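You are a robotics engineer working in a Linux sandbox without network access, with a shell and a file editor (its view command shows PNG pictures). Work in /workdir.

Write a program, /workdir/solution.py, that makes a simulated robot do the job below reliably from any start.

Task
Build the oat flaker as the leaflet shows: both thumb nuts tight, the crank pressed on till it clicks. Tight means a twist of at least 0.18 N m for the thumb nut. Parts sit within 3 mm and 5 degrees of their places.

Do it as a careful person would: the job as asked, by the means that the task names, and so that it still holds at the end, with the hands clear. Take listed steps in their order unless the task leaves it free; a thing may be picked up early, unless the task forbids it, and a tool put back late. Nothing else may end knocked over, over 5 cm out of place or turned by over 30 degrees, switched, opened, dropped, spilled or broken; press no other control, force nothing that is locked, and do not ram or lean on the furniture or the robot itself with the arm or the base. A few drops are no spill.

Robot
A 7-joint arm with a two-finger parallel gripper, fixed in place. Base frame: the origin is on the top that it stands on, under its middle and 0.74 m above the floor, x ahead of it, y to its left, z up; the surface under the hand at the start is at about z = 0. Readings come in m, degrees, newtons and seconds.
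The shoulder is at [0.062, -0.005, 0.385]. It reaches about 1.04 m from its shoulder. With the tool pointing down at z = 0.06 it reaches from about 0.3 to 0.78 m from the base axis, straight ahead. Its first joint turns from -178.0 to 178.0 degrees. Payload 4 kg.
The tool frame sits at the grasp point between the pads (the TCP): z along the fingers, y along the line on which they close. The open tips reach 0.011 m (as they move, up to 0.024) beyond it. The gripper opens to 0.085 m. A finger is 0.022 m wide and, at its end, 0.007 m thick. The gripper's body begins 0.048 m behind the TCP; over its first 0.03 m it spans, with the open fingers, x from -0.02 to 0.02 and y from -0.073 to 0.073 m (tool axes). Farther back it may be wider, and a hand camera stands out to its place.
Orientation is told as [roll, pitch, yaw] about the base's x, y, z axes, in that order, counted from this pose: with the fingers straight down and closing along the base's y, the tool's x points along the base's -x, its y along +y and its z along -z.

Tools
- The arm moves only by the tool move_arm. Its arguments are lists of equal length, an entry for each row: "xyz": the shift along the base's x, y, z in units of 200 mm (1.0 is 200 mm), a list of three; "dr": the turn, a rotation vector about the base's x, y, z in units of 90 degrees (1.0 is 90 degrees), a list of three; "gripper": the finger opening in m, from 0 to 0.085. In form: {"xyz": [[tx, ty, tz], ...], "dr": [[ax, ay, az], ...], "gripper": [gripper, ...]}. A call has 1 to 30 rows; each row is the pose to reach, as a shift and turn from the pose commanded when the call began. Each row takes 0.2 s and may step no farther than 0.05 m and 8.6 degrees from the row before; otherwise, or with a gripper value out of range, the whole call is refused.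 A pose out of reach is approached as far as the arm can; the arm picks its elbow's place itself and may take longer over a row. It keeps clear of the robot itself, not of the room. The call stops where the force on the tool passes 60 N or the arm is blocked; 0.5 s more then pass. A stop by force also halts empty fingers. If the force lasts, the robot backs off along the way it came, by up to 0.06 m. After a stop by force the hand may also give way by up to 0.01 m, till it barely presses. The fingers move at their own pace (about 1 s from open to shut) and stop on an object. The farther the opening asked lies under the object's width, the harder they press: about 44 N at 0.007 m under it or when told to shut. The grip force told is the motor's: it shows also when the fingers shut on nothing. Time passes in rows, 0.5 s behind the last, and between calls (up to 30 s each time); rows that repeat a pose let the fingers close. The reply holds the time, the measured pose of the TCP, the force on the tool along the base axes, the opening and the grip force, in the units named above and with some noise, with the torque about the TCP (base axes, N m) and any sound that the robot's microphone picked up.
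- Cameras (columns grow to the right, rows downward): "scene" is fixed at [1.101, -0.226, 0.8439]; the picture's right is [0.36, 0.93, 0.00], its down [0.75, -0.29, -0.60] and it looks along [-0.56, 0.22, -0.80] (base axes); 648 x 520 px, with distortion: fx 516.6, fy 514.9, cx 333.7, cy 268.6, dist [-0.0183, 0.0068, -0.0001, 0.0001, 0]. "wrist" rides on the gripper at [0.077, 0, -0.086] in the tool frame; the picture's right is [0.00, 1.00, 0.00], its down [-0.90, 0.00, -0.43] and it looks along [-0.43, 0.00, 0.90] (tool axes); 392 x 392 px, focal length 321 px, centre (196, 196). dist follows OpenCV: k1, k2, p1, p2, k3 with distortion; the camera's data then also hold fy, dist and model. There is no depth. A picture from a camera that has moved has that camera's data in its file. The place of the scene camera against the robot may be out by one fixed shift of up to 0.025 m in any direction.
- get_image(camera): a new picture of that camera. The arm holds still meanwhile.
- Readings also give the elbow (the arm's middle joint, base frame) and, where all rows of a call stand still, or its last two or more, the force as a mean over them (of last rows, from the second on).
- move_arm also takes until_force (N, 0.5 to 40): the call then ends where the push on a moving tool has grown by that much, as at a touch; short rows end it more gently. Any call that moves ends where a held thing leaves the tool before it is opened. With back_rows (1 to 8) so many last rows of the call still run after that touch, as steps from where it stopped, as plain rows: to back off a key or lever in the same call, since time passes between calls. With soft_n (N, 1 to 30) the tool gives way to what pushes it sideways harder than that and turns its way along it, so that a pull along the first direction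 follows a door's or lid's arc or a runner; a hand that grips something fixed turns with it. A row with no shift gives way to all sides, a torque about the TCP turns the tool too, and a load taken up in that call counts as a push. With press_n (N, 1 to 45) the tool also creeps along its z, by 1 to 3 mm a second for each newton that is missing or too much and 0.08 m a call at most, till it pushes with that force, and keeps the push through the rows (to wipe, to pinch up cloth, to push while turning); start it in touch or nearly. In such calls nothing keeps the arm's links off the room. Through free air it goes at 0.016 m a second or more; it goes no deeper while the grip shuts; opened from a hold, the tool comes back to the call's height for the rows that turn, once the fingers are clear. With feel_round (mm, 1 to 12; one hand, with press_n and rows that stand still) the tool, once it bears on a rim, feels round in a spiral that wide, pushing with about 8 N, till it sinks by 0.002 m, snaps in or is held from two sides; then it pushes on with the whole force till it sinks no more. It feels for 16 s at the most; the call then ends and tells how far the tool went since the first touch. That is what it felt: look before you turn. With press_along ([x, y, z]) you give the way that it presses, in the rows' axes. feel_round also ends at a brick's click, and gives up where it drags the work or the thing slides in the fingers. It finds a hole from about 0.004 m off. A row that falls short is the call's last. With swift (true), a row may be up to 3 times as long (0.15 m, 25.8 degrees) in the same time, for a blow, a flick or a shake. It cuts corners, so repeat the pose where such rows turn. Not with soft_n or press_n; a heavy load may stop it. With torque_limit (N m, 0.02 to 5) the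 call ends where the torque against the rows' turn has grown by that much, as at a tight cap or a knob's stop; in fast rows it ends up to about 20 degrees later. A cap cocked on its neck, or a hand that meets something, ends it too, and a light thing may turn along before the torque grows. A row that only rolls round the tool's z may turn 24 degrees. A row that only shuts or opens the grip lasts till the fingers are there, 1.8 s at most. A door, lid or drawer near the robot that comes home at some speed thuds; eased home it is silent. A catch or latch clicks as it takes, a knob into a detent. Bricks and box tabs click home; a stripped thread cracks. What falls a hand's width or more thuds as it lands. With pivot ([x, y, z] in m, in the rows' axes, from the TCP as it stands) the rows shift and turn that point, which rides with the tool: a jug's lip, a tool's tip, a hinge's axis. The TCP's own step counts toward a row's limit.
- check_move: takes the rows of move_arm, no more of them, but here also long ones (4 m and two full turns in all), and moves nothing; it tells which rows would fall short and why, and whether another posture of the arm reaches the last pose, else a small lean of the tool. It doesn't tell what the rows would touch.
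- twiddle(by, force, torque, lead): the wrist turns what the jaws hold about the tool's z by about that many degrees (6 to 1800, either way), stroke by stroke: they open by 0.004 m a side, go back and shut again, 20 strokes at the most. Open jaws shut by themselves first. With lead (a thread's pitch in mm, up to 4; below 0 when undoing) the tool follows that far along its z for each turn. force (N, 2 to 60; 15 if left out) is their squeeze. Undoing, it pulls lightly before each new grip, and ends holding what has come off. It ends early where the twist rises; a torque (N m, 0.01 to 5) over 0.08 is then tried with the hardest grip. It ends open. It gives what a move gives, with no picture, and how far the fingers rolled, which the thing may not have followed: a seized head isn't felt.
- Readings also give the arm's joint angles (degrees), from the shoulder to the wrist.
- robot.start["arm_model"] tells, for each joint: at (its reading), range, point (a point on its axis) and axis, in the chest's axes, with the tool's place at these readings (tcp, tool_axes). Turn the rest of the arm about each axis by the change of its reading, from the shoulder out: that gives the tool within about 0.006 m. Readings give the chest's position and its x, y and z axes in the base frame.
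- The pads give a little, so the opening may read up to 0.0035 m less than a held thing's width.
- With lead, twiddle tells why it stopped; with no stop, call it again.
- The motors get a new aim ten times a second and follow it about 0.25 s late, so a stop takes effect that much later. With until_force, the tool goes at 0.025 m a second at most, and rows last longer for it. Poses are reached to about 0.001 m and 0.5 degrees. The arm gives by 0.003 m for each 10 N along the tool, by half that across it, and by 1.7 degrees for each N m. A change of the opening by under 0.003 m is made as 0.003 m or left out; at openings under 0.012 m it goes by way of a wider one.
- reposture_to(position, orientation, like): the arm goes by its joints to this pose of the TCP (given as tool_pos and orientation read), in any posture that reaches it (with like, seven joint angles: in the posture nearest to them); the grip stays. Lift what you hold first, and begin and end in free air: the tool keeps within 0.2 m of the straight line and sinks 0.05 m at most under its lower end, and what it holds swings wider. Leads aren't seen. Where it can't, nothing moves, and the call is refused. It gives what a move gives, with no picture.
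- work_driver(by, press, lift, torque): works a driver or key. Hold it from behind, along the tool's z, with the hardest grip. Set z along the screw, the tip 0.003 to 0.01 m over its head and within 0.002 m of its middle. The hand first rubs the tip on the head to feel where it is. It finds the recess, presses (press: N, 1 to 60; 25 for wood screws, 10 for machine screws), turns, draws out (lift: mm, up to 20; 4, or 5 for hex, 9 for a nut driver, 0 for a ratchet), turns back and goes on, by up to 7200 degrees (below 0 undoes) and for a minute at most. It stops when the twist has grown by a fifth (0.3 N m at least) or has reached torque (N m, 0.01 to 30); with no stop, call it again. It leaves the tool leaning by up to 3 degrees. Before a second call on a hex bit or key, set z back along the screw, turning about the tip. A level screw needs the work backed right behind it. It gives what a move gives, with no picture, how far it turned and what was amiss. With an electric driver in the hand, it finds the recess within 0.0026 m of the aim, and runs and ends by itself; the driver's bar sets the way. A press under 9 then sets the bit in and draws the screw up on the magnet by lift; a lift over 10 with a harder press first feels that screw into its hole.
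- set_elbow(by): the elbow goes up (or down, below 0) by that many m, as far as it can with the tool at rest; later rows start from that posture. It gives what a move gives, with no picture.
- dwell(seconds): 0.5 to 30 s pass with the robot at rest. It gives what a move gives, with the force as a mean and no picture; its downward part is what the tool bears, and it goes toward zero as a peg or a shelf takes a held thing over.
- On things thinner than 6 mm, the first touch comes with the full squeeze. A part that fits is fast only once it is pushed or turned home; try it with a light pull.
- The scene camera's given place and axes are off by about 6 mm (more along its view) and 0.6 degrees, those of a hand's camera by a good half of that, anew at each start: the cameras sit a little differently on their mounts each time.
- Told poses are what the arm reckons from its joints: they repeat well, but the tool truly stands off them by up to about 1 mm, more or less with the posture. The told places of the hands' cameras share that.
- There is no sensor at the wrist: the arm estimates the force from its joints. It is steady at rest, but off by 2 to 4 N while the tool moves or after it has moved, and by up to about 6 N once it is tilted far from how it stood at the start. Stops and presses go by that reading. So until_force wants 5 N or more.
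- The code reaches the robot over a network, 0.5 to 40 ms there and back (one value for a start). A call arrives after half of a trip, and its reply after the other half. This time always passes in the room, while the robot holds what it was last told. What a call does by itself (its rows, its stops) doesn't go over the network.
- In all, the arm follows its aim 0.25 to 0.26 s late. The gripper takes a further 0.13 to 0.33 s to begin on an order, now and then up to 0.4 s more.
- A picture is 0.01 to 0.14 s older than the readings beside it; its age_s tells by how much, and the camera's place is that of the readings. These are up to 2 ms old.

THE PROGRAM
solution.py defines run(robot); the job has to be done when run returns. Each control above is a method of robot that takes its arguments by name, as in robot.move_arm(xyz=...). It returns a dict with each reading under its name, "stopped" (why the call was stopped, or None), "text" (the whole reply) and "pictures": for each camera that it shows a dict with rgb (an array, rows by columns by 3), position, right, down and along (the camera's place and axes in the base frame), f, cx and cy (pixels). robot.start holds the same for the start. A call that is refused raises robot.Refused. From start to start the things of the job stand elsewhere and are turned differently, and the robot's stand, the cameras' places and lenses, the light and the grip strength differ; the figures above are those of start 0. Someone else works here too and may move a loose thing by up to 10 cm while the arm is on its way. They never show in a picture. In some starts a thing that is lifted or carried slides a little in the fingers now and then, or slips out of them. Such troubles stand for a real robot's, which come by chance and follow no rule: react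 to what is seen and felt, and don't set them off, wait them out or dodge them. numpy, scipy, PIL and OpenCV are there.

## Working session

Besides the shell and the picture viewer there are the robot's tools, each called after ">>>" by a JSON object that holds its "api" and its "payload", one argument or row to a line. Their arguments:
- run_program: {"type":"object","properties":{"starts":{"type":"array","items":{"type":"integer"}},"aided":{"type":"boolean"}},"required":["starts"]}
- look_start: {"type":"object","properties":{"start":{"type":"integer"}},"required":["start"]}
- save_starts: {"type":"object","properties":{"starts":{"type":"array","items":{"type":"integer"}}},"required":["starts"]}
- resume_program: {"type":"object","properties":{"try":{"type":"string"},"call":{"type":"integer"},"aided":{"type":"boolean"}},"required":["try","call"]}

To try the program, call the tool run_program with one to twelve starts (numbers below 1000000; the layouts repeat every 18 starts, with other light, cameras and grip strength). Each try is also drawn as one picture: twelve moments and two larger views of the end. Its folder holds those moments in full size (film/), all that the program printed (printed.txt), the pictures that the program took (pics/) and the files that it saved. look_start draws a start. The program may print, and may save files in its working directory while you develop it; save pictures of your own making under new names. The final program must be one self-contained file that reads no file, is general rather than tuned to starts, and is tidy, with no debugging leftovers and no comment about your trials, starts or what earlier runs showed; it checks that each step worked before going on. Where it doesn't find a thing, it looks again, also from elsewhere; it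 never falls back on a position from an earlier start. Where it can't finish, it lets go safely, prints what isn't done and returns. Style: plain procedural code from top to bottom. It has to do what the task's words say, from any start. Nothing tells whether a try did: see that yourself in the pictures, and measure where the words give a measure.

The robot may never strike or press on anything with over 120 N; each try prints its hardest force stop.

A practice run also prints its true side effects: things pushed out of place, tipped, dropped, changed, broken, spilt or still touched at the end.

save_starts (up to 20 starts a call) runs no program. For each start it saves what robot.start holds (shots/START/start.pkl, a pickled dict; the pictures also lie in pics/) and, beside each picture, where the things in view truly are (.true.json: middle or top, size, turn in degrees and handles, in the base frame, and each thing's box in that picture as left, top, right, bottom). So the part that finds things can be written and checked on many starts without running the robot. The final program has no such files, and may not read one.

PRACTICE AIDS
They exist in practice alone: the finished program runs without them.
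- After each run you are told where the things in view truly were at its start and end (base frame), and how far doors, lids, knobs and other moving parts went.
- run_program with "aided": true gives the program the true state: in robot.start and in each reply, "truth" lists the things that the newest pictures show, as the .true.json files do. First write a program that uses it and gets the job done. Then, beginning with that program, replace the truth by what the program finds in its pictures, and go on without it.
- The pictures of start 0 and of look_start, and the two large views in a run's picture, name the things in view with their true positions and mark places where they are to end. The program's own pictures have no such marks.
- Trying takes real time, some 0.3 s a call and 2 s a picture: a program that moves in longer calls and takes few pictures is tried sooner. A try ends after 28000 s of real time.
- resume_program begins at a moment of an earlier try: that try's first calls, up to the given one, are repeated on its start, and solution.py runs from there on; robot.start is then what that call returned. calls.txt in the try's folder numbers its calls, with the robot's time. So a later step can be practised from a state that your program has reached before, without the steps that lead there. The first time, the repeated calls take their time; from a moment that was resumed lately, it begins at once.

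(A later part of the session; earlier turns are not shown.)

```bash
cd /workdir && cat src/80_watching.py src/85_handling.py src/87_fastening.py
```

```text
# ---------------------------------------------------------------- keeping track of things

SURE = 0.55
SEEMS_NEARER = 1.5 * MM  # by so much a part in the fingers looks nearer to the camera than it is


class Stuck(Exception):
    """The job can't go on."""


def views_round(target, reach, slants, skip=(), size=0.02):
    """Pictures of a target from several sides."""
    views = []
    for slant in slants:
        view = look(target, reach, slant, views, skip, size)
        views += [view] if view else []
    return views


def survey(slant, aside=0.03):
    """Pictures all along the board."""
    stops = [(u, aside * (-1) ** k, BOARD_TOP) for k, u in enumerate(np.linspace(-0.42, 0.42, 7))]
    views = []
    for stop in sorted(apply(WORLD["board"]["T"], stops), key=np.linalg.norm):
        view = look(stop, 0.45, slant, views[-1:])
        views += [view] if view else []
    return views


def take_stock():
    """Finds the board, the leaflet and the parts, and how the camera sits."""
    pictures = STATE["robot"].start["pictures"]
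    STATE["told mount"] = STATE["mount"] = inverse(tool()) @ camera_pose(pictures["wrist"])
    put("board", "board", board_in_scene(view_of(pictures["scene"])))
    put("unknown", "unknown", WORLD["board"]["T"])
    move(shifted(tool(), Z * max(0, 0.34 - tool()[2, 3])))
    views = survey(16)
    del WORLD["unknown"]
    find_board(views)
    find_leaflet(views)
    large = ["frame", "hopper", "bridge", "lid"]
    for name in large:
        find(name, views)
    if "frame" not in WORLD and find("frame", survey(28, 0.08)) < 0.45:
        raise Stuck("the frame was not found")
    close = views_round(middle_of("frame"), 0.24, (10, 45, 45, 45), ("frame",))
    calibrate(views + close, [name for name in ["board"] + large if name in WORLD])
    for name in KINDS:
        find(name, views + close if name == "frame" else views)
    calibrate(views + close, [name for name in ["board", *KINDS] if name in WORLD])
    for name, kind in (("bridge", "rest"), ("idle roller", "cradle"), ("drive roller", "cradle")):
        if name in WORLD:
            along = unit(WORLD[name]["T"][:3, 0] * (1, 1, 0))
            put(f"{name}'s {kind}", kind, pose((*middle_of(name)[:2], BOARD_TOP), np.c_[along, np.cross(Z, along), Z]))


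def audit(views):
    """Forgets the loose parts that the views should show but don't."""
    for name in [name for name in KINDS if name in WORLD and name != "frame"]:
        points = apply(WORLD[name]["T"], shape_of(name)["patches"][0])
        showing = [view for view in views
                   if (in_picture(view, pixels(view, points)) & ~covered(view, points, (name,))).mean() > 0.7]
        if showing and colouring(KINDS[name], WORLD[name]["T"], showing, (name,)) < 0.15:
            del WORLD[name]


def locate(name):
    """Makes sure from close by where a part lies, and searches for it if it isn't where it was."""
    last = STATE["lost"].pop(name, None)
    for attempt in range(5):
        if name in WORLD:
            last = middle_of(name)
            views = views_round(last, 0.15 + 1.1 * shape_of(name)["radius"], (20, 40), (name,))
            found = recognise(name, last, views, anywhere=last[2] > 0.06 or attempt > 1)
            if found["quality"] > SURE - 0.03 * attempt:
                put(name, KINDS[name], found["T"])
                return True
            del WORLD[name]
        if attempt == 0 and last is not None:
            views = views_round(last * (1, 1, 0), 0.38, (15, 30, 30))
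        else:
            views = survey(12 + 6 * attempt, 0.1 * (-1) ** attempt)
        audit(views)
        for lost in [name] + [other for other in KINDS if other != name]:
            if lost not in WORLD and lost not in STATE["seated"] and lost != (STATE["held"] or {}).get("name"):
                find(lost, views)
    return False


def spin_lock(kind, T):
    """The weight that keeps a round part from turning about its axis in a fit."""
    turns = (0.1, 1e3, 1e3) if "roller" in kind else (1e3, 1e3, 0.1 if kind in ROUND else 1e3)
    return trust(turns, 1e3, T[:3, :3])


def see_grip(view):
    """Measures how the held part sits between the fingers; gives how well it was seen.

    One picture tells little of depth, so the part keeps its depth in the fingers unless it has clearly slid."""
    held, axes = STATE["held"], view["tool"][:3, :3]
    shape, pads = MODELS[held["kind"]], pose(held["centre"])

    def fitted(slip, pitch, depth):
        guess = view["tool"] @ slip @ held["grip"]
        lever = apply(view["tool"], held["centre"]) - guess[:3, 3]
        prior = trust((0.15, pitch, 0.15), (3, 0.3, depth), axes, lever) + spin_lock(held["kind"], guess)
        return fit(held["kind"], guess, [view], (id(shape),), prior, (4, 3, 2, 2, 1.5, 1.5, 1, 1))

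    steady = best = fitted(pose(), 0.15, 0.03)
    for x, z, pitch in ((0, 0, 0), (0, 0, 9), (0, 0, -9), (0, 5, 0), (5, 0, 0), (-5, 0, 0), (0, -4, 0), (0, 9, 0),
                        (0, 0, 20), (0, 0, -20), (0, 0, 35), (0, 0, -35)):
        T, quality = fitted(pose(np.array((x, 0, z)) * MM) @ pads @ turn(Y, pitch) @ inverse(pads), 6, 3)
        sight = unit((held["centre"] - STATE["mount"][:3, 3]) * (1, 0, 1))
        slid = shifted(T, axes @ sight * SEEMS_NEARER), quality
        off, turned = gap(slid[0] @ inverse(held["grip"]) @ pads, steady[0] @ inverse(held["grip"]) @ pads)
        if max(off, np.radians(turned) * shape["radius"]) > 2.5 * MM and slid[1] > best[1] + 0.04:
            best = slid
        if best[1] > 0.75:
            break
    if best[1] > 0.4:
        held["grip"] = inverse(view["tool"]) @ best[0]
        view["holding"] = ((shape, best[0]),)
    return best[1]


def see_frame(views):
    """Measures the frame's pose anew; False if it isn't near where it was. It keeps its height and tilt unless it has rocked."""
    before = WORLD["frame"]["T"]
    T, quality = fit("frame", before, views, ("frame",), trust(1, 3))
    if angle(T[:3, 2], before[:3, 2]) < {1: 1.5, 2: 0.9}.get(len(views), 0):
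        steady = nudged(before, difference(T, before) * (0, 0, 1, 1, 1, 0))
        T, quality = fit("frame", steady, views, ("frame",), trust((0.005, 0.005, 2), (3, 3, 0.01)), (3, 2, 1.5, 1, 1))
    if quality > 0.45:
        put("frame", "frame", T)
    return quality > 0.45


def locate_frame():
    if not see_frame(views_round(middle_of("frame"), 0.26, (25, 45), ("frame",))):
        if not locate("frame"):
            raise Stuck("the frame is lost")
        measure_frame()


def measure_frame():
    return see_frame(views_round(middle_of("frame"), 0.24, (10, 45, 45, 45), ("frame",)))


# ---------------------------------------------------------------- taking and leaving parts

# In mm: how far aside and how high a seated part may seem to be, and how far its seat truly lets it move.
LEEWAY = {"scoop": (2.3, 3, 2.3), "idle roller": (4, 4.2, (2, 0.3, 0)), "drive roller": (4, 4.2, (2, 0.3, 0)),
          "nut": (3, 3, 0), "hopper": (3.5, 3, 1), "lid": (4, 3, 2), "crank": (5, 3.5, (2, 0, 0))}


def feel(goal, step=2 * MM, limit=7):
    """Moves gently, and stops at a touch; gives the distance that was left."""
    move(goal, step=step, until_force=limit)
    return gap(goal, tool())[0]


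def holding():
    """Whether the fingers still stand at the held part's width."""
    return -4.5 * MM < width() - STATE["held"]["width"] < 3 * MM


def held_corners():
    return apply(tool() @ STATE["held"]["grip"], MODELS[STATE["held"]["kind"]]["corners"])


def lift():
    """Raises the held part off what it lay on, and clear of the frame's pins if it was among them."""
    frame, corners = WORLD["frame"]["T"], held_corners()
    if (np.abs(apply(inverse(frame), corners.mean(0))[:2]) > (0.07, 0.06)).any():
        return move(shifted(tool(), 0.04 * Z), step=0.008)
    rise = apply(frame, MODELS["frame"]["corners"])[:, 2].max() + 0.015 - corners[:, 2].min()
    return feel(shifted(tool(), max(rise, 0.03) * frame[:3, 2]), 5 * MM, 12) < 3 * MM


def take(name, plan):
    """Picks a part up; False if it isn't in the hand afterwards."""
    kind, goal, opening = KINDS[name], plan["take"]["tool"], plan["take"]["opening"]
    back = pose(-BACK_OFF * Z)
    if not travel(goal @ back, opening):
        return False
    before = WORLD[name]["T"]
    T, quality = fit(kind, before, [snap()], (name,), trust((0.3, 0.3, 2), (2, 2, 0.3)) + spin_lock(kind, before))
    if quality < 0.35 or gap(T, before)[0] > 5 * MM:
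        return False
    goal = T @ inverse(before) @ goal
    settle(goal @ back)
    if feel(goal, 4 * MM, 8) < 2 * MM:
        fingers(0)
        STATE["held"] = {"name": name, "kind": kind, **plan["hold"]}
        STATE["held"]["grip"] = pose(apply(inverse(tool()), goal[:3, 3]) * (1, 0, 1)) @ plan["hold"]["grip"]
        if holding():
            del WORLD[name]
            if lift() and holding() and see_grip(snap()) > 0.4:
                return True
            put(name, kind, T)
            if holding():
                feel(goal, 4 * MM)
        STATE["held"] = None
        fingers(opening)
    move(tool() @ back, step=0.012)
    return False


def let_go(opening):
    """Opens the fingers and backs away along them."""
    held, STATE["held"] = STATE["held"], None
    put(held["name"], held["kind"], tool() @ held["grip"])
    fingers(opening)
    move(tool() @ pose(-BACK_OFF * Z), step=0.012)


def set_down(stop):
    """Leaves the held part on the board; False if the hand couldn't get there."""
    held = STATE["held"]
    if not travel(shifted(stop["part"] @ inverse(held["grip"]), 0.04 * Z)) or not holding():
        return False
    see_grip(snap())
    goal = stop["part"] @ inverse(held["grip"])
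    settle(shifted(goal, 0.012 * Z))
    feel(shifted(goal, -0.5 * MM * Z), 1.5 * MM, 6)
    let_go(stop["opening"])
    return True


def put_aside():
    """Frees the hand: sets down what it still holds, wherever there is room."""
    held = STATE["held"]
    for spot in free_spots(held["name"]):
        stop = holding() and best_stop(held["name"], resting_stops(held["name"], spot), held["index"])
        if stop and set_down(stop):
            return
    if holding():
        feel(shifted(tool(), Z * (BOARD_TOP - held_corners()[:, 2].min())), 4 * MM)
        let_go(min(0.085, held["width"] + 0.012))
    else:
        STATE["held"], STATE["lost"][held["name"]] = None, tool()[:3, 3]


def work_in(goal, along):
    """Slides the held part home, and feels round for the way wherever it catches."""
    def ahead():
        return (goal[:3, 3] - tool()[:3, 3]) @ along

    STATE["clicked"] = False
    for near in {"nut": (1.5, 3.5, 3.5, 3.5), "crank": (6,) * 4}.get(STATE["held"]["kind"], (2.8,) * 5):
        feel(shifted(STATE["aim"], (max(ahead(), 0) + 0.5 * MM) * along), 3 * MM, 6)
        if not holding() or STATE["clicked"] or ahead() < near * MM:
            return holding() and (STATE["clicked"] or ahead() > -6 * MM)
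        move(STATE["aim"], rest=2, press_n=9, feel_round=3, press_along=along.tolist())
    return False


def bring_to_seat(stop):
    """Carries the held part along its seat's path, looking at part and frame on the way."""
    held, seat = STATE["held"], stop["seat"]
    release = inverse(WORLD["frame"]["T"]) @ stop["part"]

    def aim(shift):
        return WORLD["frame"]["T"] @ pose(shift) @ release @ inverse(held["grip"])

    if not travel(aim(seat["shifts"][0])):
        return False
    for count, shift in enumerate(seat["shifts"]):
        if count and feel(aim(shift), 5 * MM) > 2.5 * MM or not holding():
            return False
        if count < 2:
            view = snap()
            if see_grip(view) < 0.4 or not see_frame([view]):
                return False
            settle(aim(shift))
    return work_in(aim(ORIGIN), -unit(seat["path"][-1]))


def back_out(stop):
    """Draws the hand back out of a seat that the part didn't go into."""
    out = unit(stop["seat"]["path"][-1])
    left = (stop["tool"][:3, 3] + stop["seat"]["path"][0] - tool()[:3, 3]) @ out
    if left > 0 and gap(stop["tool"], tool())[0] < 0.15:
        feel(shifted(tool(), left * out), 5 * MM, 20)


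def check_seat(name, home):
    """Looks whether a part that was let go sits in its seat, and if so counts it to the frame."""
    kind = KINDS[name]
    for last_try in (False, True):
        put(name, kind, WORLD["frame"]["T"] @ home)
        views = views_round(middle_of(name), 0.21, (35, 50), (name,))
        if views and see_frame(views):
            break
        if last_try:
            return False
        locate_frame()
    frame = WORLD["frame"]["T"]
    if kind == "crank":
        guesses = [frame @ home @ pose(out * MM * X) @ turn(X, a) for out in (0, 7) for a in (0, 15, -15, 35, -35, 60, -60, 90, -90)]
    else:
        guesses = [frame @ pose(high * MM * Z) @ home for high in (0, 5, 9, 20, 30, 41)]
    T, quality = max((fit(kind, guess, views, (name,), trust(3, 3) + spin_lock(kind, guess)) for guess in guesses),
                     key=lambda found: found[1] - 0.05 * (gap(found[0], guesses[0])[0] > 3 * MM))
    put(name, kind, T)
    off = difference(inverse(frame) @ T, home)[3:] / MM
    aside, high, play = LEEWAY.get(kind, (3.5, 3.5, 0.4))
    askew = angle(T[:3, 0], frame[:3, 0]) if kind == "crank" else gap(T, frame @ home)[1]
    if quality < 0.45 or np.hypot(*off[:2]) > aside or abs(off[2]) > high or askew > (8 if kind in ("nut", "crank") else 4):
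        return False
    join(name, home, shifted(home, np.clip(off, -np.array(play), play) * (MM, MM, 0)))
    return True


# ---------------------------------------------------------------- the thumb nuts and the crank

PITCH = 1.25  # mm
THREAD_START = 8.3 * MM  # above a nut's seat


def twist(by, torque):
    """Turns the nut between the fingers; gives how far they rolled and whether the twist rose to the torque."""
    reply = STATE["robot"].twiddle(by=by, force=15, torque=torque, lead=PITCH if by > 0 else -PITCH)
    note(reply)
    STATE["opening"] = max(width(), 0.038)
    if width() < 0.035:
        fingers(0.038)
    return reply.get("fingers rolled", 0), "rose to the torque" in str(reply.get("stopped"))


def round_nut(home, height, R):
    """The tool pose, turned much like R, whose pads cover a nut that stands so high above its seat."""
    frame = WORLD["frame"]["T"]
    return pose(apply(frame, home[:3, 3] + (height + 3 * MM + tip_reach(0.0254)) * Z), aligning(R[:, 2], -frame[:3, 2]) @ R)


def screw_down(home):
    """Runs the nut that is between the fingers down its stud and tightens it; False if it didn't get tight."""
    STATE["held"], turned = None, 0
    for by in (360, 720, 720, 720, 540, 360):
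        rolled, rose = twist(by, 0.24)
        turned += rolled
        settle(round_nut(home, max(0, THREAD_START - turned / 360 * PITCH * MM), tool()[:3, :3]))
        if rose or rolled < by / 2:
            break
    tight = (rose or rolled > 0) and any(twist(40, torque)[1] for torque in (0.34, 0.26, 0.21))
    move(tool() @ pose(-BACK_OFF * Z), step=0.012)
    return tight


def screw_again(name, home):
    """Goes back to a nut that is on its stud but not tight in its seat, eases it and screws it down anew."""
    height = np.clip(apply(inverse(WORLD["frame"]["T"]), WORLD[name]["T"][:3, 3])[2] - home[2, 3], 0, THREAD_START)
    tools = np.array([round_nut(home, height, spin(Z, yaw) @ TOOL_DOWN) for yaw in range(0, 360, 30)])
    q, ok = postures(tools)
    goal = tools[np.argmin(np.abs(q[:, 6]) + 10 * ~ok)]
    if not travel(goal @ pose(-BACK_OFF * Z), 0.042) or feel(goal, 4 * MM, 8) > 2 * MM:
        return False
    twist(-200, 0.6)
    return screw_down(home)


def press_on():
    """Pushes the held crank along the shaft until it clicks; False if it isn't even on the shaft.

    After the click the roller is eased back to the middle of its end play."""
    along = -WORLD["frame"]["T"][:3, 0]
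    for push in (7, 11):
        feel(shifted(tool(), 9 * MM * along), 1.5 * MM, push)
        if STATE["clicked"]:
            move(shifted(tool(), -2 * MM * along))
            return True
    here = shifted(tool(), -MM * along)
    move(here)
    borne = feel(shifted(here, -6 * MM * Z), 1.5 * MM, 6) > 2 * MM
    move(here)
    return borne and holding()


def push_home(home):
    """Pushes with the finger tips on the hub of the crank that hangs on the shaft; False if it didn't go home."""
    frame = WORLD["frame"]["T"]
    put("crank", "crank", frame @ home)
    STATE["clicked"] = False
    for yaw, lean in itertools.product((180, 0), (0, 15, 30)):
        R = spin(Y, lean) @ spin(Z, yaw) @ TOOL_DOWN
        goal = frame @ pose(home[:3, 3] + (0.033, 0, -0.007) - tip_reach(0) * R[:, 2], R)
        ready = shifted(goal, 0.028 * frame[:3, 0])
        if postures([goal, ready])[1].all() and travel(shifted(ready, 0.04 * Z), 0):
            feel(ready, 4 * MM)
            left = feel(shifted(goal, -8 * MM * frame[:3, 0]), 2 * MM, 8)
            if not STATE["clicked"]:
                left = feel(shifted(goal, -8 * MM * frame[:3, 0]), MM, 8)
            move(ready, step=0.012)
            move(shifted(ready, 0.05 * Z))
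            return STATE["clicked"] or 2 * MM < left < 9 * MM
    return False


def threaded_on(name):
    """The seat of a nut that is on its stud, or of the crank when it is on the shaft; else None."""
    at = apply(inverse(WORLD["frame"]["T"]), WORLD[name]["T"][:3, 3])
    axis = {"nut": Z, "crank": X}.get(KINDS[name])
    for seat in seats_for(KINDS[name]) if axis is not None else ():
        off = at - seat["home"][:3, 3]
        if np.linalg.norm(np.cross(off, axis)) < 4 * MM and -7 * MM < off @ axis < 13 * MM:
            return seat["home"]
    return None
```

```bash
cd /workdir && cat src/70_grips.py
```

```text
# ---------------------------------------------------------------- grips

def cloud(xs, ys, zs):
    """Points a millimetre apart that fill a line or a rectangle."""
    spans = [np.arange(span[0], span[-1] + 0.01) for span in map(np.atleast_1d, (xs, ys, zs))]
    return np.stack(np.meshgrid(*spans), -1).reshape(-1, 3) * MM


def grips_on(kind, closing, approach, across, contact, spots, depths, pitches, offsets=(0,), cost=0.0):
    """Tool poses, in a part's frame, whose pads cover enough of the contact points (lengths in mm).

    The pads close along one axis; their tips go so deep past a spot, from a direction pitched about that axis."""
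    found, shape, tip = [], MODELS[kind], tip_reach(across * MM)
    line_contact = (np.ptp(contact, axis=0) > 0).sum() == 1
    for side, spot, pitch, depth, offset in itertools.product((1, -1), spots, pitches, depths, offsets):
        z = spin(closing, pitch) @ approach
        R = np.c_[np.cross(side * closing, z), side * closing, z]
        G = pose(np.array(spot) * MM + z * (depth * MM - tip) + R[:, 0] * offset * MM, R)
        on_pad = apply(inverse(G), contact)
        on_pad = on_pad[(np.abs(on_pad[:, 0]) < 10.01 * MM) & (on_pad[:, 2] < tip) & (on_pad[:, 2] > tip - 28 * MM)]
        size = len(on_pad) if line_contact else 0.8 * np.sqrt(len(on_pad))
        if size < 5:
            continue
        centre = on_pad.mean(0)
        if distance(hand_shape((across + 3) * MM)["whole"], apply(inverse(G), shape["skin"])).min() > 0.9 * MM:
            lever = apply(G, centre) - shape["middle"]
            found.append({"G": G, "width": across * MM, "centre": centre, "off middle": np.hypot(*lever[:2]),
                          "cost": cost + 10 / min(size, 14) + 25 * np.linalg.norm(lever) + 30 * abs(centre[0])})
    return found


def grips_of(kind):
    """All ways to hold a kind of part."""
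    if "grips" in MODELS[kind]:
        return MODELS[kind]["grips"]
    around, upper = range(0, 360, 15), range(-60, 61, 15)
    if kind in ("bearing", "keeper"):
        high = 21 if kind == "bearing" else 12
        spots = [(0, y, high / 2) for y in (0, 18, 37)]
        top = cloud((-7, 7), (-47, 47), high / 2)
        top = top[(np.abs(np.abs(top[:, 1]) - 15.5 * MM) > 4.5 * MM) | (kind == "keeper")]
        found = (grips_on(kind, X, -Z, 16, cloud(0, (-47, 47), (0.5, high)), spots, (high / 2 - 3, 0.5, -2), around)
                 + grips_on(kind, Z, X, high, top, spots, (5, 1, -2), around))
    elif kind == "scoop":
        found = grips_on(kind, X, -Z, 58, cloud(0, (-38, 38), (2, 35)), [(0, y, 28) for y in (0, 25, -25)],
                         (12, 4), range(-60, 61, 15))
        for y in (-41.6, 41.6):
            found += grips_on(kind, Y, -Z, 2.4, cloud((-24, 24), y, (16, 35.5)), [(0, y, 30)], (0.5, 8, -2),
                              range(-45, 46, 15), (0, 10, -10))
        for roll in (0, 15, -15, 30, -30):
            found += grips_on(kind, spin(Y, roll) @ X, spin(Y, roll) @ -Z, 15.8, cloud(0, (-59, -53), 20),
                              [(0, -58, 20)], (8,), upper, cost=1)
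    elif kind == "bridge":
        found = grips_on(kind, Y, -Z, 48, cloud((-55, 55), 0, (0.5, 7.5)), [(x, 0, 4) for x in (0, 20, 40)],
                         (5, 2, 0), range(-45, 46, 15))
    elif kind == "nut":
        found = grips_on(kind, X, -Z, 25.4, cloud(0, 0, (4.4, 13.5)), [(0, 0, 9)], (5, 2.5, 0.5, -1), range(0, 181, 15),
                         (0, 5, -5, 8.5, -8.5))
    elif kind == "hopper":
        found = grips_on(kind, X, -Z, 58, cloud(0, 0, (43, 65)), [(0, 0, 54)], (8, 2), range(0, 181, 15))
    elif kind == "lid":
        found = (grips_on(kind, X, -Z, 21.6, cloud(0, 0, (19.5, 30.5)), [(0, 0, 25)], (7, 3), range(0, 61, 15), (0, 4, -4))
                 + grips_on(kind, X, -Z, 58.6, cloud(0, 0, (6, 11)), [(0, 0, 8.5)], (4,), range(0, 181, 15), cost=1))
    elif kind == "crank":
        found = []
        for roll in (0, 15, -15, 165, 180, 195):
            found += grips_on(kind, spin(X, roll) @ Z, spin(X, roll) @ Y, 20, cloud((1, 21), 0, 0), [(4, 0, 0), (1, 0, 0)],
                              (6, 3.5), (-30, -15, -7, 0, 7, 15, 30), (0, 2, -2))
    else:
        face = cloud(0, (-14, 14), (-14, 14))
        found = (grips_on(kind, X, -Z, 64, face[np.linalg.norm(face, axis=1) < 14 * MM], [(0, 0, 10)], (4.5,), (0,),
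                          (0, 3.5, -3.5), cost=0.5)
                 + grips_on(kind, Y, -Z, 30, cloud((-31, 31), 0, 0), [(0, 0, 0)], (7,), range(-45, 46, 15)))
    MODELS[kind]["grips"] = {key: np.array([grip[key] for grip in found]) for key in found[0]}
    return MODELS[kind]["grips"]


def symmetries(kind):
    """The turns that leave a part looking as before."""
    if kind in ROUND:
        return [turn(Z, a) for a in range(0, 360, 15)]
    if "roller" in kind:
        return [turn(X, a) @ turn(Z, b) for a in range(0, 360, 5) for b in (0, 180)[:1 + (kind == "idle roller")]]
    same = [turn(Z, a) for a in (0, 180)[:1 + (kind in ("bearing", "keeper", "bridge"))]]
    if kind in ("keeper", "bridge"):
        same += [pose(2 * MODELS[kind]["middle"]) @ turn(Y, 180) @ T for T in same]
    return same


def hand_clearance(tools, opening, skip=(), extra=(), limit=0.01):
    """The least distance between the hand, at any of the tool poses, and the known and extra things."""
    hand = hand_shape(opening)
    tools = np.reshape(tools, (-1, 4, 4))
    least = clearance(hand["fine"] @ tools[:, :3, :3].transpose(0, 2, 1) + tools[:, None, :3, 3], skip, limit)
    things = [(thing["kind"], thing["T"]) for name, thing in WORLD.items() if name not in skip] + list(extra)
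    for (kind, T), tool_pose in itertools.product(things, tools):
        shape, relative = MODELS[kind], inverse(tool_pose) @ T
        if least > 0 and "skin" in shape and distance(hand["whole"], apply(relative, [shape["middle"]]))[0] < shape["radius"]:
            least = min(least, distance(hand["whole"], apply(relative, shape["skin"])).min())
    return least


# ---------------------------------------------------------------- planning how to get a part to its seat

BACK_OFF = 0.05


def stop_at(kind, T, cost=0.0, seat=None, rolls=(0,)):
    """A pose where a part is taken or left, with the tool's pose and a first cost for each grip there.

    A narrow part may be taken with the hand rolled against it: the pads then turn it straight."""
    grips = grips_of(kind)
    tools = (T @ np.array(symmetries(kind)))[:, None] @ grips["G"]
    costs = np.full(tools.shape[:2], cost)
    centres = np.array([pose(centre) for centre in grips["centre"]])
    tools = np.concatenate([tools @ centres @ turn(X, roll) @ np.linalg.inv(centres) for roll in rolls])
    costs = np.concatenate([costs + np.where(grips["width"] < 0.022, abs(roll) / 4, np.inf if roll else 0) for roll in rolls])
    tilt = np.degrees(np.arccos(np.clip(-tools[..., 2, 2], -1, 1)))
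    lowest = (tools[..., 2, 3] + tip_reach(grips["width"]) * tools[..., 2, 2] - 0.011 * np.abs(tools[..., 2, 0])
              - (grips["width"] / 2 + 0.007) * np.abs(tools[..., 2, 1]))
    floor = BOARD_TOP if apply(T, MODELS[kind]["corners"])[:, 2].min() > BOARD_TOP - MM else 0
    costs += (tilt / 40) ** 2 + 1.5 * tools[..., 2, 0].clip(-1, 0) ** 2
    for failed in STATE["failed"]:
        costs += 2.5 * ((np.abs(tools - failed)[..., :3, :] < (0.2, 0.2, 0.2, 0.012)).all((-1, -2)))
    costs[(tilt > 92) | (lowest < floor + MM)] = np.inf
    if seat and kind in ("bearing", "keeper", "bridge"):
        costs += (grips["off middle"] / 0.015) ** 2
    if seat and kind == "nut":
        costs[:, (grips["G"][:, 2, 2] > -0.999) | (np.abs(grips["centre"][:, 0]) > MM)] = np.inf
    open_ = np.isfinite(costs)
    if open_.any():
        q, ok = postures(tools[open_])
        costs[open_] += np.where(ok, 0.12 * (q[:, 4] ** 2 + q[:, 6] ** 2) + 3 * (np.abs(q[:, 3] - 1.45) - 0.75).clip(0) ** 2
                                 + 2 * q[:, 2] ** 2, np.inf)
    return {"T": T, "tools": tools, "costs": costs, "openings": {}, "seat": seat}


def way_in(T, seat):
    """The tool poses that lead to a tool pose: along the fingers, or along a seat's path."""
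    if seat is None:
        return [shifted(T, -BACK_OFF * T[:3, 2]), T]
    return [shifted(T, shift) for shift in seat["path"]] + [T]


def try_out(name, kind, stop, variant, grip):
    """What the tightness of the room costs for one grip at one stop, and how wide to open there."""
    T, across, seat = stop["tools"][variant, grip], grips_of(kind)["width"][grip], stop["seat"]
    if clearance(apply(T, hand_shape(across + 6 * MM)["fine"]), (name,), 2 * MM) < MM:
        return np.inf, None
    ins, outs = way_in(T, seat), way_in(T, None)
    ways = ins, outs, [T, shifted(T, 0.07 * Z)], [outs[0], shifted(outs[0], 0.07 * Z)]
    paths = [np.concatenate([line(a, b, 0.02) for a, b in zip(way, way[1:])]) for way in ways]
    q, ok = postures(ins[0])
    if not ok[0] or not line_reachable(np.concatenate(paths), q[0]):
        return np.inf, None
    others = [other for other in WORLD if other not in FLOOR]
    if hand_clearance(T, across, others) < 1.2 * MM:
        return np.inf, None
    best = (np.inf, None)
    for play in (3 * MM,) if seat else (7 * MM, 4 * MM):
        opening = min(0.085, max(0.0125, across + 2 * play))
        room = hand_clearance(paths[1], opening, FLOOR + (name,))
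        if room < MM or hand_clearance(paths[1], opening, others, [(kind, stop["T"])]) < MM:
            continue
        if seat:
            room = min(room, hand_clearance(paths[0], across, (name,)))
            load = apply(inverse(T) @ stop["T"], MODELS[kind]["skin"])
            if clearance(np.array([apply(at, load) for at in paths[0]]), (name, "frame")) < 2 * MM:
                continue
        if room >= MM:
            best = min(best, (3.5 * max(0, 1 - room / (7 * MM)) ** 2 + 0.6 * (play == 4 * MM), opening))
            if room > 6 * MM:
                break
    return best


def chosen(kind, stop, variant, grip):
    T = stop["tools"][variant, grip]
    return {"tool": T, "part": T @ inverse(grips_of(kind)["G"][grip]), "opening": stop["openings"][variant, grip],
            "seat": stop["seat"]}


def best_stop(name, stops, grip):
    """The cheapest of the stops at which the hand can leave a part that it holds by a given grip."""
    options = sorted((cost, k, variant) for k, stop in enumerate(stops) for variant, cost in enumerate(stop["costs"][:, grip]))
    for cost, k, variant in options:
        if np.isfinite(cost):
            cost, stops[k]["openings"][variant, grip] = try_out(name, KINDS[name], stops[k], variant, grip)
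            if np.isfinite(cost):
                return chosen(KINDS[name], stops[k], variant, grip)
    return None


def cheapest_plan(name, kind, first, between, seats):
    """The first transfer on the cheapest way from a stop to one of the seats, by any of the stops between."""
    stops = [first] + between + seats
    grip_costs = grips_of(kind)["cost"] + 2.5
    table = np.array([stop["costs"].min(0) for stop in stops])
    for _ in range(1500):
        remaining = np.r_[np.full(1 + len(between), np.inf), np.zeros(len(seats))]
        for _ in range(4):
            onward = table[1:] + remaining[1:, None]
            total = table[:1 + len(between)] + grip_costs + onward.min(0)
            remaining[:1 + len(between)] = total.min(1)
        if not np.isfinite(remaining[0]):
            return None
        steps, here = [], 0
        while here <= len(between) and len(steps) < 8:
            grip = total[here].argmin()
            steps += [(here, grip), (1 + onward[:, grip].argmin(), grip)]
            here = steps[-1][0]
        steps = [(k, stops[k]["costs"][:, grip].argmin(), grip) for k, grip in steps]
        untried = [(k, variant, grip) for k, variant, grip in steps if (variant, grip) not in stops[k]["openings"]]
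        if not untried:
            take, leave = [chosen(kind, stops[k], variant, grip) for k, variant, grip in steps[:2]]
            grips, grip = grips_of(kind), steps[0][2]
            hold = {"index": grip, "grip": inverse(grips["G"][grip]), "width": grips["width"][grip],
                    "centre": grips["centre"][grip]}
            return {"take": take, "leave": leave, "hold": hold, "cost": remaining[0], "transfers": len(steps) // 2}
        for k, variant, grip in untried:
            cost, stops[k]["openings"][variant, grip] = try_out(name, kind, stops[k], variant, grip)
            stops[k]["costs"][variant, grip] += cost
            table[k, grip] = stops[k]["costs"][:, grip].min()
    return None


def free_spots(name):
    """Places on the board with room round them and within easy reach, the best first."""
    spots = apply(WORLD["board"]["T"], np.mgrid[-0.38:0.38:39j, -0.07:0.07:8j, BOARD_TOP:BOARD_TOP:1j].reshape(3, -1).T)
    room = np.array([clearance(spot + np.outer((0.005, 0.06), Z), FLOOR + (name,), 0.11) for spot in spots])
    merit = np.where(room > min(0.04, MODELS[KINDS[name]]["radius"] + 0.012), room, -np.inf)
    merit -= 0.25 * np.abs(np.linalg.norm(spots, axis=1) - 0.52)
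    best = []
    while len(best) < 3 and np.isfinite(merit.max()):
        best.append(spots[merit.argmax()])
        merit[np.linalg.norm(spots - best[-1], axis=1) < 0.07] = -np.inf
    return best


def resting_stops(name, spot):
    """The poses in which a part can be left at a spot, to be taken again by another grip."""
    kind, stops = KINDS[name], []
    shape = MODELS[kind]
    for side in UNDERSIDES[kind]:
        upright_round = kind in ROUND and abs(side[2]) == 1
        for yaw in range(0, 360, 360 if upright_round else 30) if np.abs(side).max() == 1 else ():
            R = spin(Z, yaw) @ aligning(side, -Z)
            T = pose(spot - R @ shape["middle"], R)
            T = shifted(T, Z * (BOARD_TOP - apply(T, shape["corners"])[:, 2].min()))
            if clearance(apply(T, shape["skin"]), FLOOR + (name,)) > 8 * MM:
                stops.append(stop_at(kind, T))
    return stops


def plan_for(name):
    """How to take a part and where to leave it next: in one of the seats, or on the board in another pose."""
    kind = KINDS[name]
    rolls = (0, 8, -8, 15, -15, 22, -22, 30, -30) if kind in ("bearing", "keeper") else (0,)
    first = stop_at(kind, WORLD[name]["T"], rolls=rolls)
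    goals = [stop_at(kind, seat["T"], seat["cost"], seat) for seat in seats_for(kind)]
    best = cheapest_plan(name, kind, first, [], goals)
    for spot in free_spots(name) if best is None or best["cost"] > 11 else ():
        plan = cheapest_plan(name, kind, first, resting_stops(name, spot), goals)
        if plan and (best is None or plan["cost"] < best["cost"]):
            best = plan
        if plan:
            break
    return best


# ---------------------------------------------------------------- the seats (mm, in the frame's axes)

def join(name, home, T):
    """Makes a seated part one with the frame's model; T is its pose in the frame's axes."""
    STATE["seated"][name] = {"kind": KINDS[name], "home": home, "T": T}
    WORLD.pop(name, None)
    MODELS["frame"] = joined(MODELS["frame"], MODELS[KINDS[name]], T)


def nominal_seats(kind):
    """Where a kind of part belongs."""
    places = {"scoop": [(0, -6, 15.5)], "bearing": [(-42, 0, 71.2), (42, 0, 71.2)], "idle roller": [(0, 15.5, 87.3)],
              "drive roller": [(0, -15.5, 87.3)], "keeper": [(-42, 0, 92.2), (42, 0, 92.2)], "bridge": [(0, 0, 104.2)],
              "nut": [(-42, 0, 112.2), (42, 0, 112.2)], "hopper": [(0, 0, 105.2)], "lid": [(0, 0, 165.2)],
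              "crank": [(63, -15.5, 87.3)]}
    return [pose(np.array(place) * MM) for place in places[kind]]


def seats_for(kind):
    """The free seats of a kind of part: where it is let go, and the shifts that lead there."""
    frame, seats = WORLD["frame"]["T"], []
    for home in nominal_seats(kind):
        if any(part["kind"] == kind and np.linalg.norm(home[:2, 3] - part["home"][:2, 3]) < 5 * MM for part in STATE["seated"].values()):
            continue
        above = 129 - home[2, 3] / MM
        if kind == "scoop":
            ways = [(pose(), [(0, -out, 125), (0, -out, 20), (0, -out, 1.5), (0, 0, 1.5)], cost)
                    for out, cost in ((60, 0), (40, 1), (20, 2))]
        elif kind == "crank":
            ways = [(pose(out * MM * X) @ turn(X, a), [(34 - out, 0, 0), (22 - out, 0, 0)], out + 2 + abs(a) / 60)
                    for a in range(-90, 91, 15) for out in (-2, 0.5, 3, 6)]
        elif kind == "nut":
            ways = [(pose(8 * MM * Z), [(0, 0, 30), (0, 0, 9)], 0)]
        elif kind in ("hopper", "lid"):
            ways = [(pose(), [(0, 0, 40), (0, 0, 12)], 0)]
        elif "roller" in kind:
            ways = [(pose(high * MM * Z), [(0, 0, 70), (0, 0, 22)], 0.15 * high) for high in (0, 2.5)]
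        else:
            ways = [(pose(high * MM * Z), [(0, 0, above + 20 - high), (0, 0, above - high)], 0.15 * high)
                    for high in ((0, 3, 5.5) if kind == "keeper" else (0,))]
        for change, path, cost in ways:
            seats.append({"home": home, "T": frame @ home @ change, "cost": cost, "shifts": np.array(path) * MM,
                          "path": np.array(path) * MM @ frame[:3, :3].T})
    return seats
```

```bash
cd /workdir && cat dev.py dev_log.py build.py both.sh lg.sh; cat t4.py t1.py
```

```text
import os,glob,pickle,json,time
os.environ['OMP_NUM_THREADS']='1'; os.environ['OPENBLAS_NUM_THREADS']='1'
for _f in sorted(glob.glob('/workdir/src/*.py')): exec(compile(open(_f).read(),_f,'exec'))
class FakeRobot:
    def __init__(s,start): s.start=start
def truth_of(i):
    t={}
    for j in (i%18,i%18+18):
        for c in ('scene','wrist'):
            for k,x in enumerate(json.load(open(f'/workdir/shots/{j}/pics/000_{c}.true.json'))['things']):
                if not any(y['name']==x['name'] and np.abs(np.array(y['centre'])-x['centre']).max()<0.004 for y in t.values()): t[len(t)]=x
    if i%18==8: t[99]=dict(name='flaker board',centre=[0.468,0.1,0.011],yaw=44,tilt=0)
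    return list(t.values())
def data_of(i):
    f={0:'009_start18',12:'009_start30'}.get(i, f'010_start{i}' if i<9 else f'011_start{i}')
    d=pickle.load(open(f'/workdir/runs/{f}/data.pkl','rb'))
    for v in d['survey']+d['frame']+[v for _,vs in d['close'] for v in vs]:
        if v: v['rgb']=v['rgb'].astype(np.float32); v['tone']=16*np.sqrt(v['rgb']+10); v['holding']=()
    connect(FakeRobot(d['start'])); STATE['mount']=STATE['told mount']=d['mount']
    put('board','board',d['board'])
    for v in d['survey']+d['frame']+[v for _,vs in d['close'] for v in vs]: sort_colours(v)
    return d
def tile(ims,n,path):
    ims=[np.clip(i,0,255).astype(np.uint8) for i in ims]
    while len(ims)%n: ims.append(ims[0]*0)
    cv2.imwrite(path,np.vstack([np.hstack(ims[i:i+n]) for i in range(0,len(ims),n)])[:,:,::-1])

KIND={'flaker frame':'frame','flake scoop':'scoop','bearing bar':'bearing','keeper bar':'keeper','drive roller':'drive roller','idle roller':'idle roller','bridge plate':'bridge','hopper':'hopper','hopper lid':'lid','thumb nut':'nut','crank handle':'crank','flaker board':'board','flaker leaflet':'leaflet'}
def truth_pose(t):
    k=KIND[t['name']]; R=spin(Z,t['yaw'])
    if k=='crank': R=R@spin(Z,-90)@spin(X,90)
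    if 'roller' in k: R=R@spin(Z,90)
    if k=='board': return pose((*t['centre'][:2],0),R)
    return pose(np.array(t['centre'])-R@MODELS[k]['middle'],R)
def draw(view,things=None,K=1,skipself=True):
    im=cv2.resize(np.clip(view['rgb'],0,255).astype(np.uint8),None,fx=K,fy=K,interpolation=cv2.INTER_CUBIC)
    for name,th in (things or WORLD).items():
        if th['kind'] in ('table','stand','rest','cradle'): continue
        sh=MODELS[th['kind']]; idx,c=outline(sh,th['T'],view,(name,id(sh)))
        for u in (pixels(view,apply(th['T'],sh['point'][idx]))+0.5)*K-0.5: cv2.circle(im,tuple(int(round(x)) for x in u),0 if K<2 else 1,(255,0,255),-1)
    return im

def classes(v):
    C=np.array([(255,120,0),(255,255,0),(0,200,0),(255,0,0),(200,200,200),(0,80,80),(200,0,200),(20,40,110)],float)
    return np.einsum('chw,ck->hwk',v['colours'].reshape(8,392,392),C).clip(0,255)

def snaps_of(run):
    out=[]
    with open(f'/workdir/runs/{run}/snaps.pkl','rb') as f:
        while True:
            try: out.append(pickle.load(f))
            except EOFError: return out
def restore(s, mount=None):
    """view and world as at that snap"""
    if 'arm' not in STATE: connect(FakeRobot(pickle.load(open('/workdir/shots/15/start.pkl','rb'))))
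    WORLD.clear(); WORLD.update({n:dict(t) for n,t in s['world'].items()}); MODELS['frame']=BARE_FRAME; STATE['seated']={}
    for n,p in s['seated'].items(): join(n,p['home'],p['T'])
    STATE.update(held=s['held'] and dict(s['held']),mount=s['mount'] if mount is None else mount); STATE['told mount']=s['told mount']
    v=view_of(s['pic']); v.update(tool=s['tool'],opening=s['opening'],holding=())
    if s['held']: v['holding']=((MODELS[s['held']['kind']],s['tool']@s['held']['grip']),)
    sort_colours(v); return v
def f1(v): return '[' + ' '.join(f'{x:.1f}' for x in np.ravel(v)) + ']'
def at(T, w=0.03, q=None):
    q = postures(T)[0][0] if q is None else q
    STATE['reply']=dict(STATE['reply'],tool_pos=T[:3,3],orientation=Rotation.from_matrix(T[:3,:3]@TOOL_DOWN).as_euler('xyz',degrees=True),**{'joint angles':np.degrees(q)},width=w); STATE['aim']=T; return q
def from_ck(pattern):
    keep,world,reply=pickle.load(open(glob.glob(pattern)[0],'rb'))
    STATE.clear(); STATE.update(keep,reply=reply); STATE.setdefault('failed',[]); WORLD.clear(); WORLD.update(world); MODELS['frame']=BARE_FRAME
    for name,part in list(STATE['seated'].items()): join(name,part['home'],part['T'])


import pickle, time, base64, zlib
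_LOG = open('log.txt', 'w', buffering=1); _N = [0]; _D = [0]
STOP_AFTER = None
RESUME = None
def log(*a): print(f"{STATE.get('reply', {}).get('time_s', 0):.0f}s #{_N[0]}", *a, file=_LOG)
def f1(v): return '[' + ' '.join(f'{x:.1f}' for x in np.ravel(v)) + ']'
def d6(A, B, axes=np.eye(3)):
    d = difference(A, B); return f"turn{f1(np.degrees(d[:3] @ axes))} shift{f1(1e3 * d[3:] @ axes)}"
_USUAL = ('text', 'time_s', 'tool_pos', 'orientation', 'contact_force', 'mean force', 'wrist_torque', 'width', 'gripper_force', 'joint angles', 'elbow', 'chest position', 'chest axes', 'pictures', 'truth', 'taken')
class Spy:
    def __init__(s, r): s.r = r; s.start = r.start; s.Refused = r.Refused
    def __getattr__(s, n):
        def call(**k):
            _N[0] += 1; before = tool() if 'reply' in STATE else None
            try: out = getattr(s.r, n)(**k)
            except s.r.Refused as e: _N[0] -= 1; log('REFUSED', n, str(e)[:200]); raise
            other = {a: b for a, b in out.items() if not a.startswith(('stopped', 'joints allow')) and a not in _USUAL}
            if n not in ('move_arm', 'get_image', 'reposture_to'): log('  ', n, k, str(out.get('stopped'))[:70], other, 'w', out.get('width'), 'tq', out.get('wrist_torque'))
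            elif out.get('stopped') or other or 'short' in out['text'] or 'press_n' in k:
                log('  ', n, 'stopped:', str(out.get('stopped'))[:62], 'F', out.get('contact_force'), 'w', out.get('width'), other)
            if 'press_n' in k: log('     moved (tool axes)', f1(1e3 * (np.array(out['tool_pos']) - before[:3, 3]) @ before[:3, :3]))
            if n == 'get_image': STATE['last picture'] = out['pictures'][k['camera']]
            if 'truth' in out: STATE['truth'] = out['truth']
            return out
        return call
def _save(view, tag, extra=()):
    K = 2
    im = cv2.resize(np.clip(view['rgb'], 0, 255).astype(np.uint8), None, fx=K, fy=K, interpolation=cv2.INTER_CUBIC)
    items = [(n, MODELS[t['kind']], t['T'], (255, 0, 255)) for n, t in WORLD.items() if n in KINDS] + [('h', s, T, (0, 255, 0)) for s, T in view['holding']]
    for name, sh, T, col in items:
        idx, c = outline(sh, T, view, (name, id(sh)) if name == 'h' else (name,))
        for u in (pixels(view, apply(T, sh['point'][idx])) + 0.5) * K - 0.5: cv2.circle(im, tuple(int(round(x)) for x in u), 1, col, -1)
    _D[0] += 1; cv2.imwrite(f'd{_N[0]:04d}_{_D[0] % 10}_{tag}.jpg', im[:, :, ::-1], [1, 85])
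def _wrap(name, after):
    inner = globals()[name]
    def outer(*a, **k):
        ctx = {'grip': STATE.get('held') and STATE['held']['grip'], 'frame': WORLD.get('frame', {}).get('T'), 't': time.process_time(), 'W': {n: t['T'] for n, t in WORLD.items()}}
        out = inner(*a, **k); after(out, ctx, *a, **k); return out
    globals()[name] = outer
_TRUE = {'frame': 'flaker frame', 'scoop': 'flake scoop', 'bearing': 'bearing bar', 'keeper': 'keeper bar', 'bridge': 'bridge plate', 'lid': 'hopper lid', 'nut': 'thumb nut', 'crank': 'crank handle'}
def _err(kind, T, axes=np.eye(3)):
    ts = [np.array(t['centre']) for t in STATE.get('truth', ()) if t['name'] == _TRUE.get(kind, kind)]
    m = apply(T, (BARE_FRAME if kind == 'frame' else MODELS[kind])['middle'])
    if not ts: return ''
    t = min((t for t in STATE['truth'] if t['name'] == _TRUE.get(kind, kind)), key=lambda t: np.linalg.norm(t['centre'] - m))
    return 'ERR' + f1(1e3 * (m - t['centre']) @ axes) + f" tilt {angle(T[:3, 0 if kind == 'crank' or 'roller' in kind else 2], Z):.0f}/{t['tilt']}" 
_wrap('see_grip', lambda q, c, v: (log(f"   grip q={q:.2f}", d6(STATE['held']['grip'], c['grip']), _err(STATE['held']['kind'], v['tool'] @ STATE['held']['grip'], v['tool'][:3, :3])), _save(v, 'grip')))
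_wrap('see_frame', lambda ok, c, vs: (log('   frame', ok, d6(WORLD['frame']['T'], c['frame'], c['frame'][:3, :3]), _err('frame', WORLD['frame']['T'], vs[-1]['tool'][:3, :3])), len(vs) > 1 or _save(vs[-1], 'frame')))
_wrap('views_round', lambda vs, c, *a, **k: STATE.update({'last views': vs}))
_wrap('recognise', lambda r, c, n, *a, **k: STATE.get('stocked') and log(f"   recognise {n} q={r['quality']:.2f}", (f1(1e3 * apply(r['T'], MODELS[KINDS[n]]['middle'])), f"up {f1(r['T'][2, :3] * 10)}") if r['T'] is not None else ''))
_wrap('locate', lambda ok, c, n: log('  locate', n, ok, d6(WORLD[n]['T'], c['W'][n]) if n in WORLD and n in c['W'] else '', _err(KINDS[n], WORLD[n]['T']) if n in WORLD else ''))
_wrap('plan_for', lambda p, c, n: log('  plan', n, p and f"cost {p['cost']:.1f} x{p['transfers']} w{p['hold']['width'] * 1e3:.0f} G{f1(1e3 * inverse(p['hold']['grip'])[:3, 3])} dir{f1(10 * p['hold']['grip'][2, :3])} tilts {angle(p['take']['tool'][:3, 2], -Z):.0f},{angle(p['leave']['tool'][:3, 2], -Z):.0f} open {p['take']['opening'] * 1e3:.0f}", f"{time.process_time() - c['t']:.0f}s"))
_wrap('take', lambda ok, c, n, p: log('  take', n, ok, 'w', width(), 'F', STATE['reply']['gripper_force']))
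_wrap('travel', lambda ok, c, *a, **k: ok or log('   travel failed'))
_wrap('feel', lambda left, c, *a, **k: log(f"   feel left {left * 1e3:.1f} F", f1(force())))
for _n in ('set_down', 'put_aside', 'bring_to_seat', 'let_go'): _wrap(_n, lambda ok, c, *a, _n=_n, **k: log('  ' + _n, ok))
def _seat(ok, c, n, home):
    T = STATE['seated'][n]['T'] if ok else inverse(WORLD['frame']['T']) @ WORLD[n]['T'] if n in WORLD and 'frame' in WORLD else home
    log('  check_seat', n, ok, d6(T, home), STATE.pop('seat fit', ''), _err(KINDS[n], WORLD['frame']['T'] @ T) if 'frame' in WORLD else '')
    for v in STATE['last views']: _save(v, 'seat')
_wrap('check_seat', _seat)
_wrap('join', lambda r, c, n, home, T: n in c['W'] and STATE.update({'seat fit': 'seen ' + d6(inverse(WORLD['frame']['T']) @ c['W'][n], home)}))
def _stock(ok, c):
    STATE['stocked'] = True
    log('stock', ok, 'mount', d6(STATE['mount'], STATE['told mount']), 'missing', [n for n in KINDS if n not in WORLD])
_wrap('take_stock', _stock)
_snap = snap
def snap():
    v = _snap()
    with open('snaps.pkl', 'ab') as f:
        pickle.dump({'n': _N[0], 'pic': STATE['last picture'], 'tool': v['tool'], 'opening': v['opening'], 'held': STATE['held'] and dict(STATE['held']), 'mount': STATE['mount'],
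                     'told mount': STATE['told mount'], 'world': {n: dict(t) for n, t in WORLD.items()}, 'seated': dict(STATE['seated'])}, f)
    return v
class TooMany(Exception): pass
_TRIES = [0]; MAX_TRIES = 7
_locate = locate
def locate(name):
    _TRIES[0] += name != 'frame'
    if _TRIES[0] > MAX_TRIES: raise TooMany
    return _locate(name)
_install, _run, _take_stock, _connect = install, run, take_stock, connect
def _checkpoint(tag):
    keep = {k: v for k, v in STATE.items() if k not in ('robot', 'reply', 'truth', 'last picture', 'last views')}
    pickle.dump((keep, dict(WORLD), {k: v for k, v in STATE['reply'].items() if k != 'pictures'}), open(f"ck_{_N[0]:04d}_{tag.replace(' ', '')}.pkl", 'wb'))
def install(name):
    if name in STATE['seated']: return True
    _checkpoint(name); log('INSTALL', name)
    _TRIES[0] = 0
    try: _install(name)
    except (TooMany, Stuck) as e: log('FAILED', name, repr(e)); raise Stuck('dev: ' + repr(e))
    log('INSTALLED', name)
    if name == STOP_AFTER or name == 'crank': _checkpoint('end')
    if name == STOP_AFTER: raise Stuck('dev stop')
def _restore(robot):
    n, (keep, world, reply) = pickle.loads(zlib.decompress(base64.b64decode(RESUME)))
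    _N[0] = n; STATE.clear(); STATE.update(keep, robot=robot, reply=reply); WORLD.clear(); WORLD.update(world)
    STATE.setdefault('failed', []); STATE.setdefault('clicked', False); STATE.setdefault('shoved', 0)
    for name, part in list(STATE['seated'].items()): join(name, part['home'], part['T'] if abs(part['T'][2, 3] - part['home'][2, 3]) < 1e-6 else part['home'])
def run(robot):
    global take_stock, connect
    if RESUME: connect, take_stock = _restore, lambda: True
    _run(Spy(robot))
for _n in ('screw_down', 'screw_again', 'press_on', 'push_home', 'drag', 'measure_frame', 'locate_frame'): _wrap(_n, lambda ok, c, *a, _n=_n, **k: log('  ' + _n, ok))
"""python build.py [--stop NAME] [--resume runs/X/ck_..pkl] [--extra file] [--final]"""
import sys,glob,pickle,zlib,base64,re,os
a=sys.argv[1:]; opt=lambda k: a[a.index(k)+1] if k in a else None
s=''.join(open(f).read() for f in sorted(glob.glob('/workdir/src/*.py')))
if '--final' not in a:
    d=open('/workdir/dev_log.py').read()
    if opt('--stop'): d=d.replace('STOP_AFTER = None','STOP_AFTER = %r'%opt('--stop'))
    if opt('--resume'):
        f=glob.glob(opt('--resume'))[0]; n=int(re.search(r'ck_(\d+)',f).group(1))
        d=d.replace('RESUME = None','RESUME = %r'%base64.b64encode(zlib.compress(pickle.dumps((n,pickle.load(open(f,'rb')))))))
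        print('resume',os.path.basename(os.path.dirname(f)),'call',n)
    s+=d
    if opt('--extra'): s+='\n\n'+open(opt('--extra')).read()
compile(s,'solution.py','exec'); open('/workdir/solution.py','w').write(s)
(timeout 570 python $1 'range(0,18,2)' > tmp/o1 2>&1 & timeout 570 python $1 'range(1,18,2)' > tmp/o2 2>&1; wait); cat tmp/o1 tmp/o2
# lg.sh run pattern-from [lines]
cut -c1-${W:-160} runs/$1/log.txt | sed 's/stopped: stopped in //; s/the force on the tool changed by as much as */touch /; s/it sank and bears again, or is held from two/sank/' | awk -v p="$2" '$0~p{f=1} f' | grep -v "${V:-let_go\|bring_to_seat True\|INSTALLED\|zzzz}" | head -${3:-60}
exec(open('dev.py').read())
import sys
F0=MODELS['frame']
ORDER=['scoop','bearing 1','bearing 2','idle roller','drive roller','keeper 1','keeper 2','bridge','nut 1','nut 2','hopper','lid','crank']
if 0 in eval(sys.argv[1]):
  for k in MAIN_COLOUR:
    if k!='frame': t0=time.time(); print(k,len(grips_of(k)['G']),f'{time.time()-t0:.1f}s',end='; ')
  print()
for i in eval(sys.argv[1]):
    connect(FakeRobot(pickle.load(open(f'shots/{i}/start.pkl','rb')))); m,W=pickle.load(open(f'tmp/w{i}.pkl','rb')); WORLD.update(W); STATE['seated']={}; MODELS['frame']=F0
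    msg=''; t0=time.time()
    for n in ORDER:
        if n not in WORLD: msg+=f' {n}?'; continue
        kind=WORLD[n]['kind']; seats=seats_for(kind); t1=time.time()
        p=plan_for(n)
        if p is None: msg+=f' **{n} NONE r={np.linalg.norm(middle_of(n)):.2f}**'
        else: msg+=f" {n[:3]}{p['cost']:.0f}"+(f"x{p['transfers']}" if p['transfers']>1 else '')+f"[{p['hold']['width']*1e3:.0f},{angle(p['take']['tool'][:3,2],-Z):.0f},{angle(p['leave']['tool'][:3,2],-Z):.0f}]"
        if time.time()-t1>8: msg+=f'({time.time()-t1:.0f}s)'
        home=(p['leave']['seat'] if p and p['leave']['seat'] else seats[0])['home']
        join(n,home,home)
    print(i,f'{time.time()-t0:.0f}s',msg,flush=True)
exec(open('dev.py').read())
import sys
PARTS=list(KINDS.items())
def verdict(name,kind,tr,q):
    t=min([t for t in tr if KIND[t['name']]==kind],key=lambda t:np.linalg.norm(middle_of(name)-t['centre']))
    e=np.linalg.norm(middle_of(name)-t['centre'])*1e3; tilt=angle(WORLD[name]['T'][:3,2],Z)
    if kind=='keeper': tilt=min(tilt,180-tilt)
    bad=e>4 or (abs(tilt-t['tilt'])>7 and 'roller' not in kind and kind!='crank')
    if kind in('frame','scoop','drive roller'): bad|=angle(WORLD[name]['T'][:3,0],truth_pose(t)[:3,0])>8
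    return f" {name[:3]}{q:.2f}"+(f"(**{e:.0f}mm {tilt:.0f}/{t['tilt']}**)" if bad else '')
for i in eval(sys.argv[1]):
    d=data_of(i); t0=time.time(); views=d['survey']
    tr=truth_of(i)
    find_board(views); find_leaflet(views)
    for n in ('frame','hopper','bridge','lid'): find(n,views)
    calibrate(views+d['frame'],[n for n in ('board','frame','hopper','bridge','lid') if n in WORLD]); t1=time.time()-t0
    m1=STATE['mount']
    msg=''
    for n in ('board','leaflet'):
        t=[t for t in tr if KIND[t['name']]==n]
        if t: msg+=f" {n} {np.linalg.norm(middle_of(n)[:2]-t[0]['centre'][:2])*1e3:.0f}mm"
    msg+='\n   '
    for name,kind in PARTS:
        q=find(name,views+d['frame'] if name=='frame' else views)
        msg+=verdict(name,kind,tr,q) if name in WORLD else f' **{name} MISSING {q:.2f}**'
    calibrate(views+d['frame'],['board']+[n for n,_ in PARTS if n in WORLD])
    msg+='\n    close:'
    for t,vs in d['close']:
        kind=KIND[t['name']]; c=[n for n,k in PARTS if k==kind and n in WORLD]
        if not c: continue
        name=min(c,key=lambda n:np.linalg.norm(middle_of(n)-t['centre']))
        r=recognise(name,np.array(t['centre'])+0.003,vs,0.005); T,q=r['T'],r['quality']
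        if T is not None: put(name,kind,T)
        msg+=verdict(name,kind,tr,q)
    print(i,f'{t1:.0f}s {time.time()-t0:.0f}s',np.round(difference(inverse(m1)@STATE['mount'],pose())*[57.3,57.3,57.3,1e3,1e3,1e3],1),msg,flush=True)
    pickle.dump((STATE['mount'],dict(WORLD)),open(f'tmp/w{i}.pkl','wb'))
```

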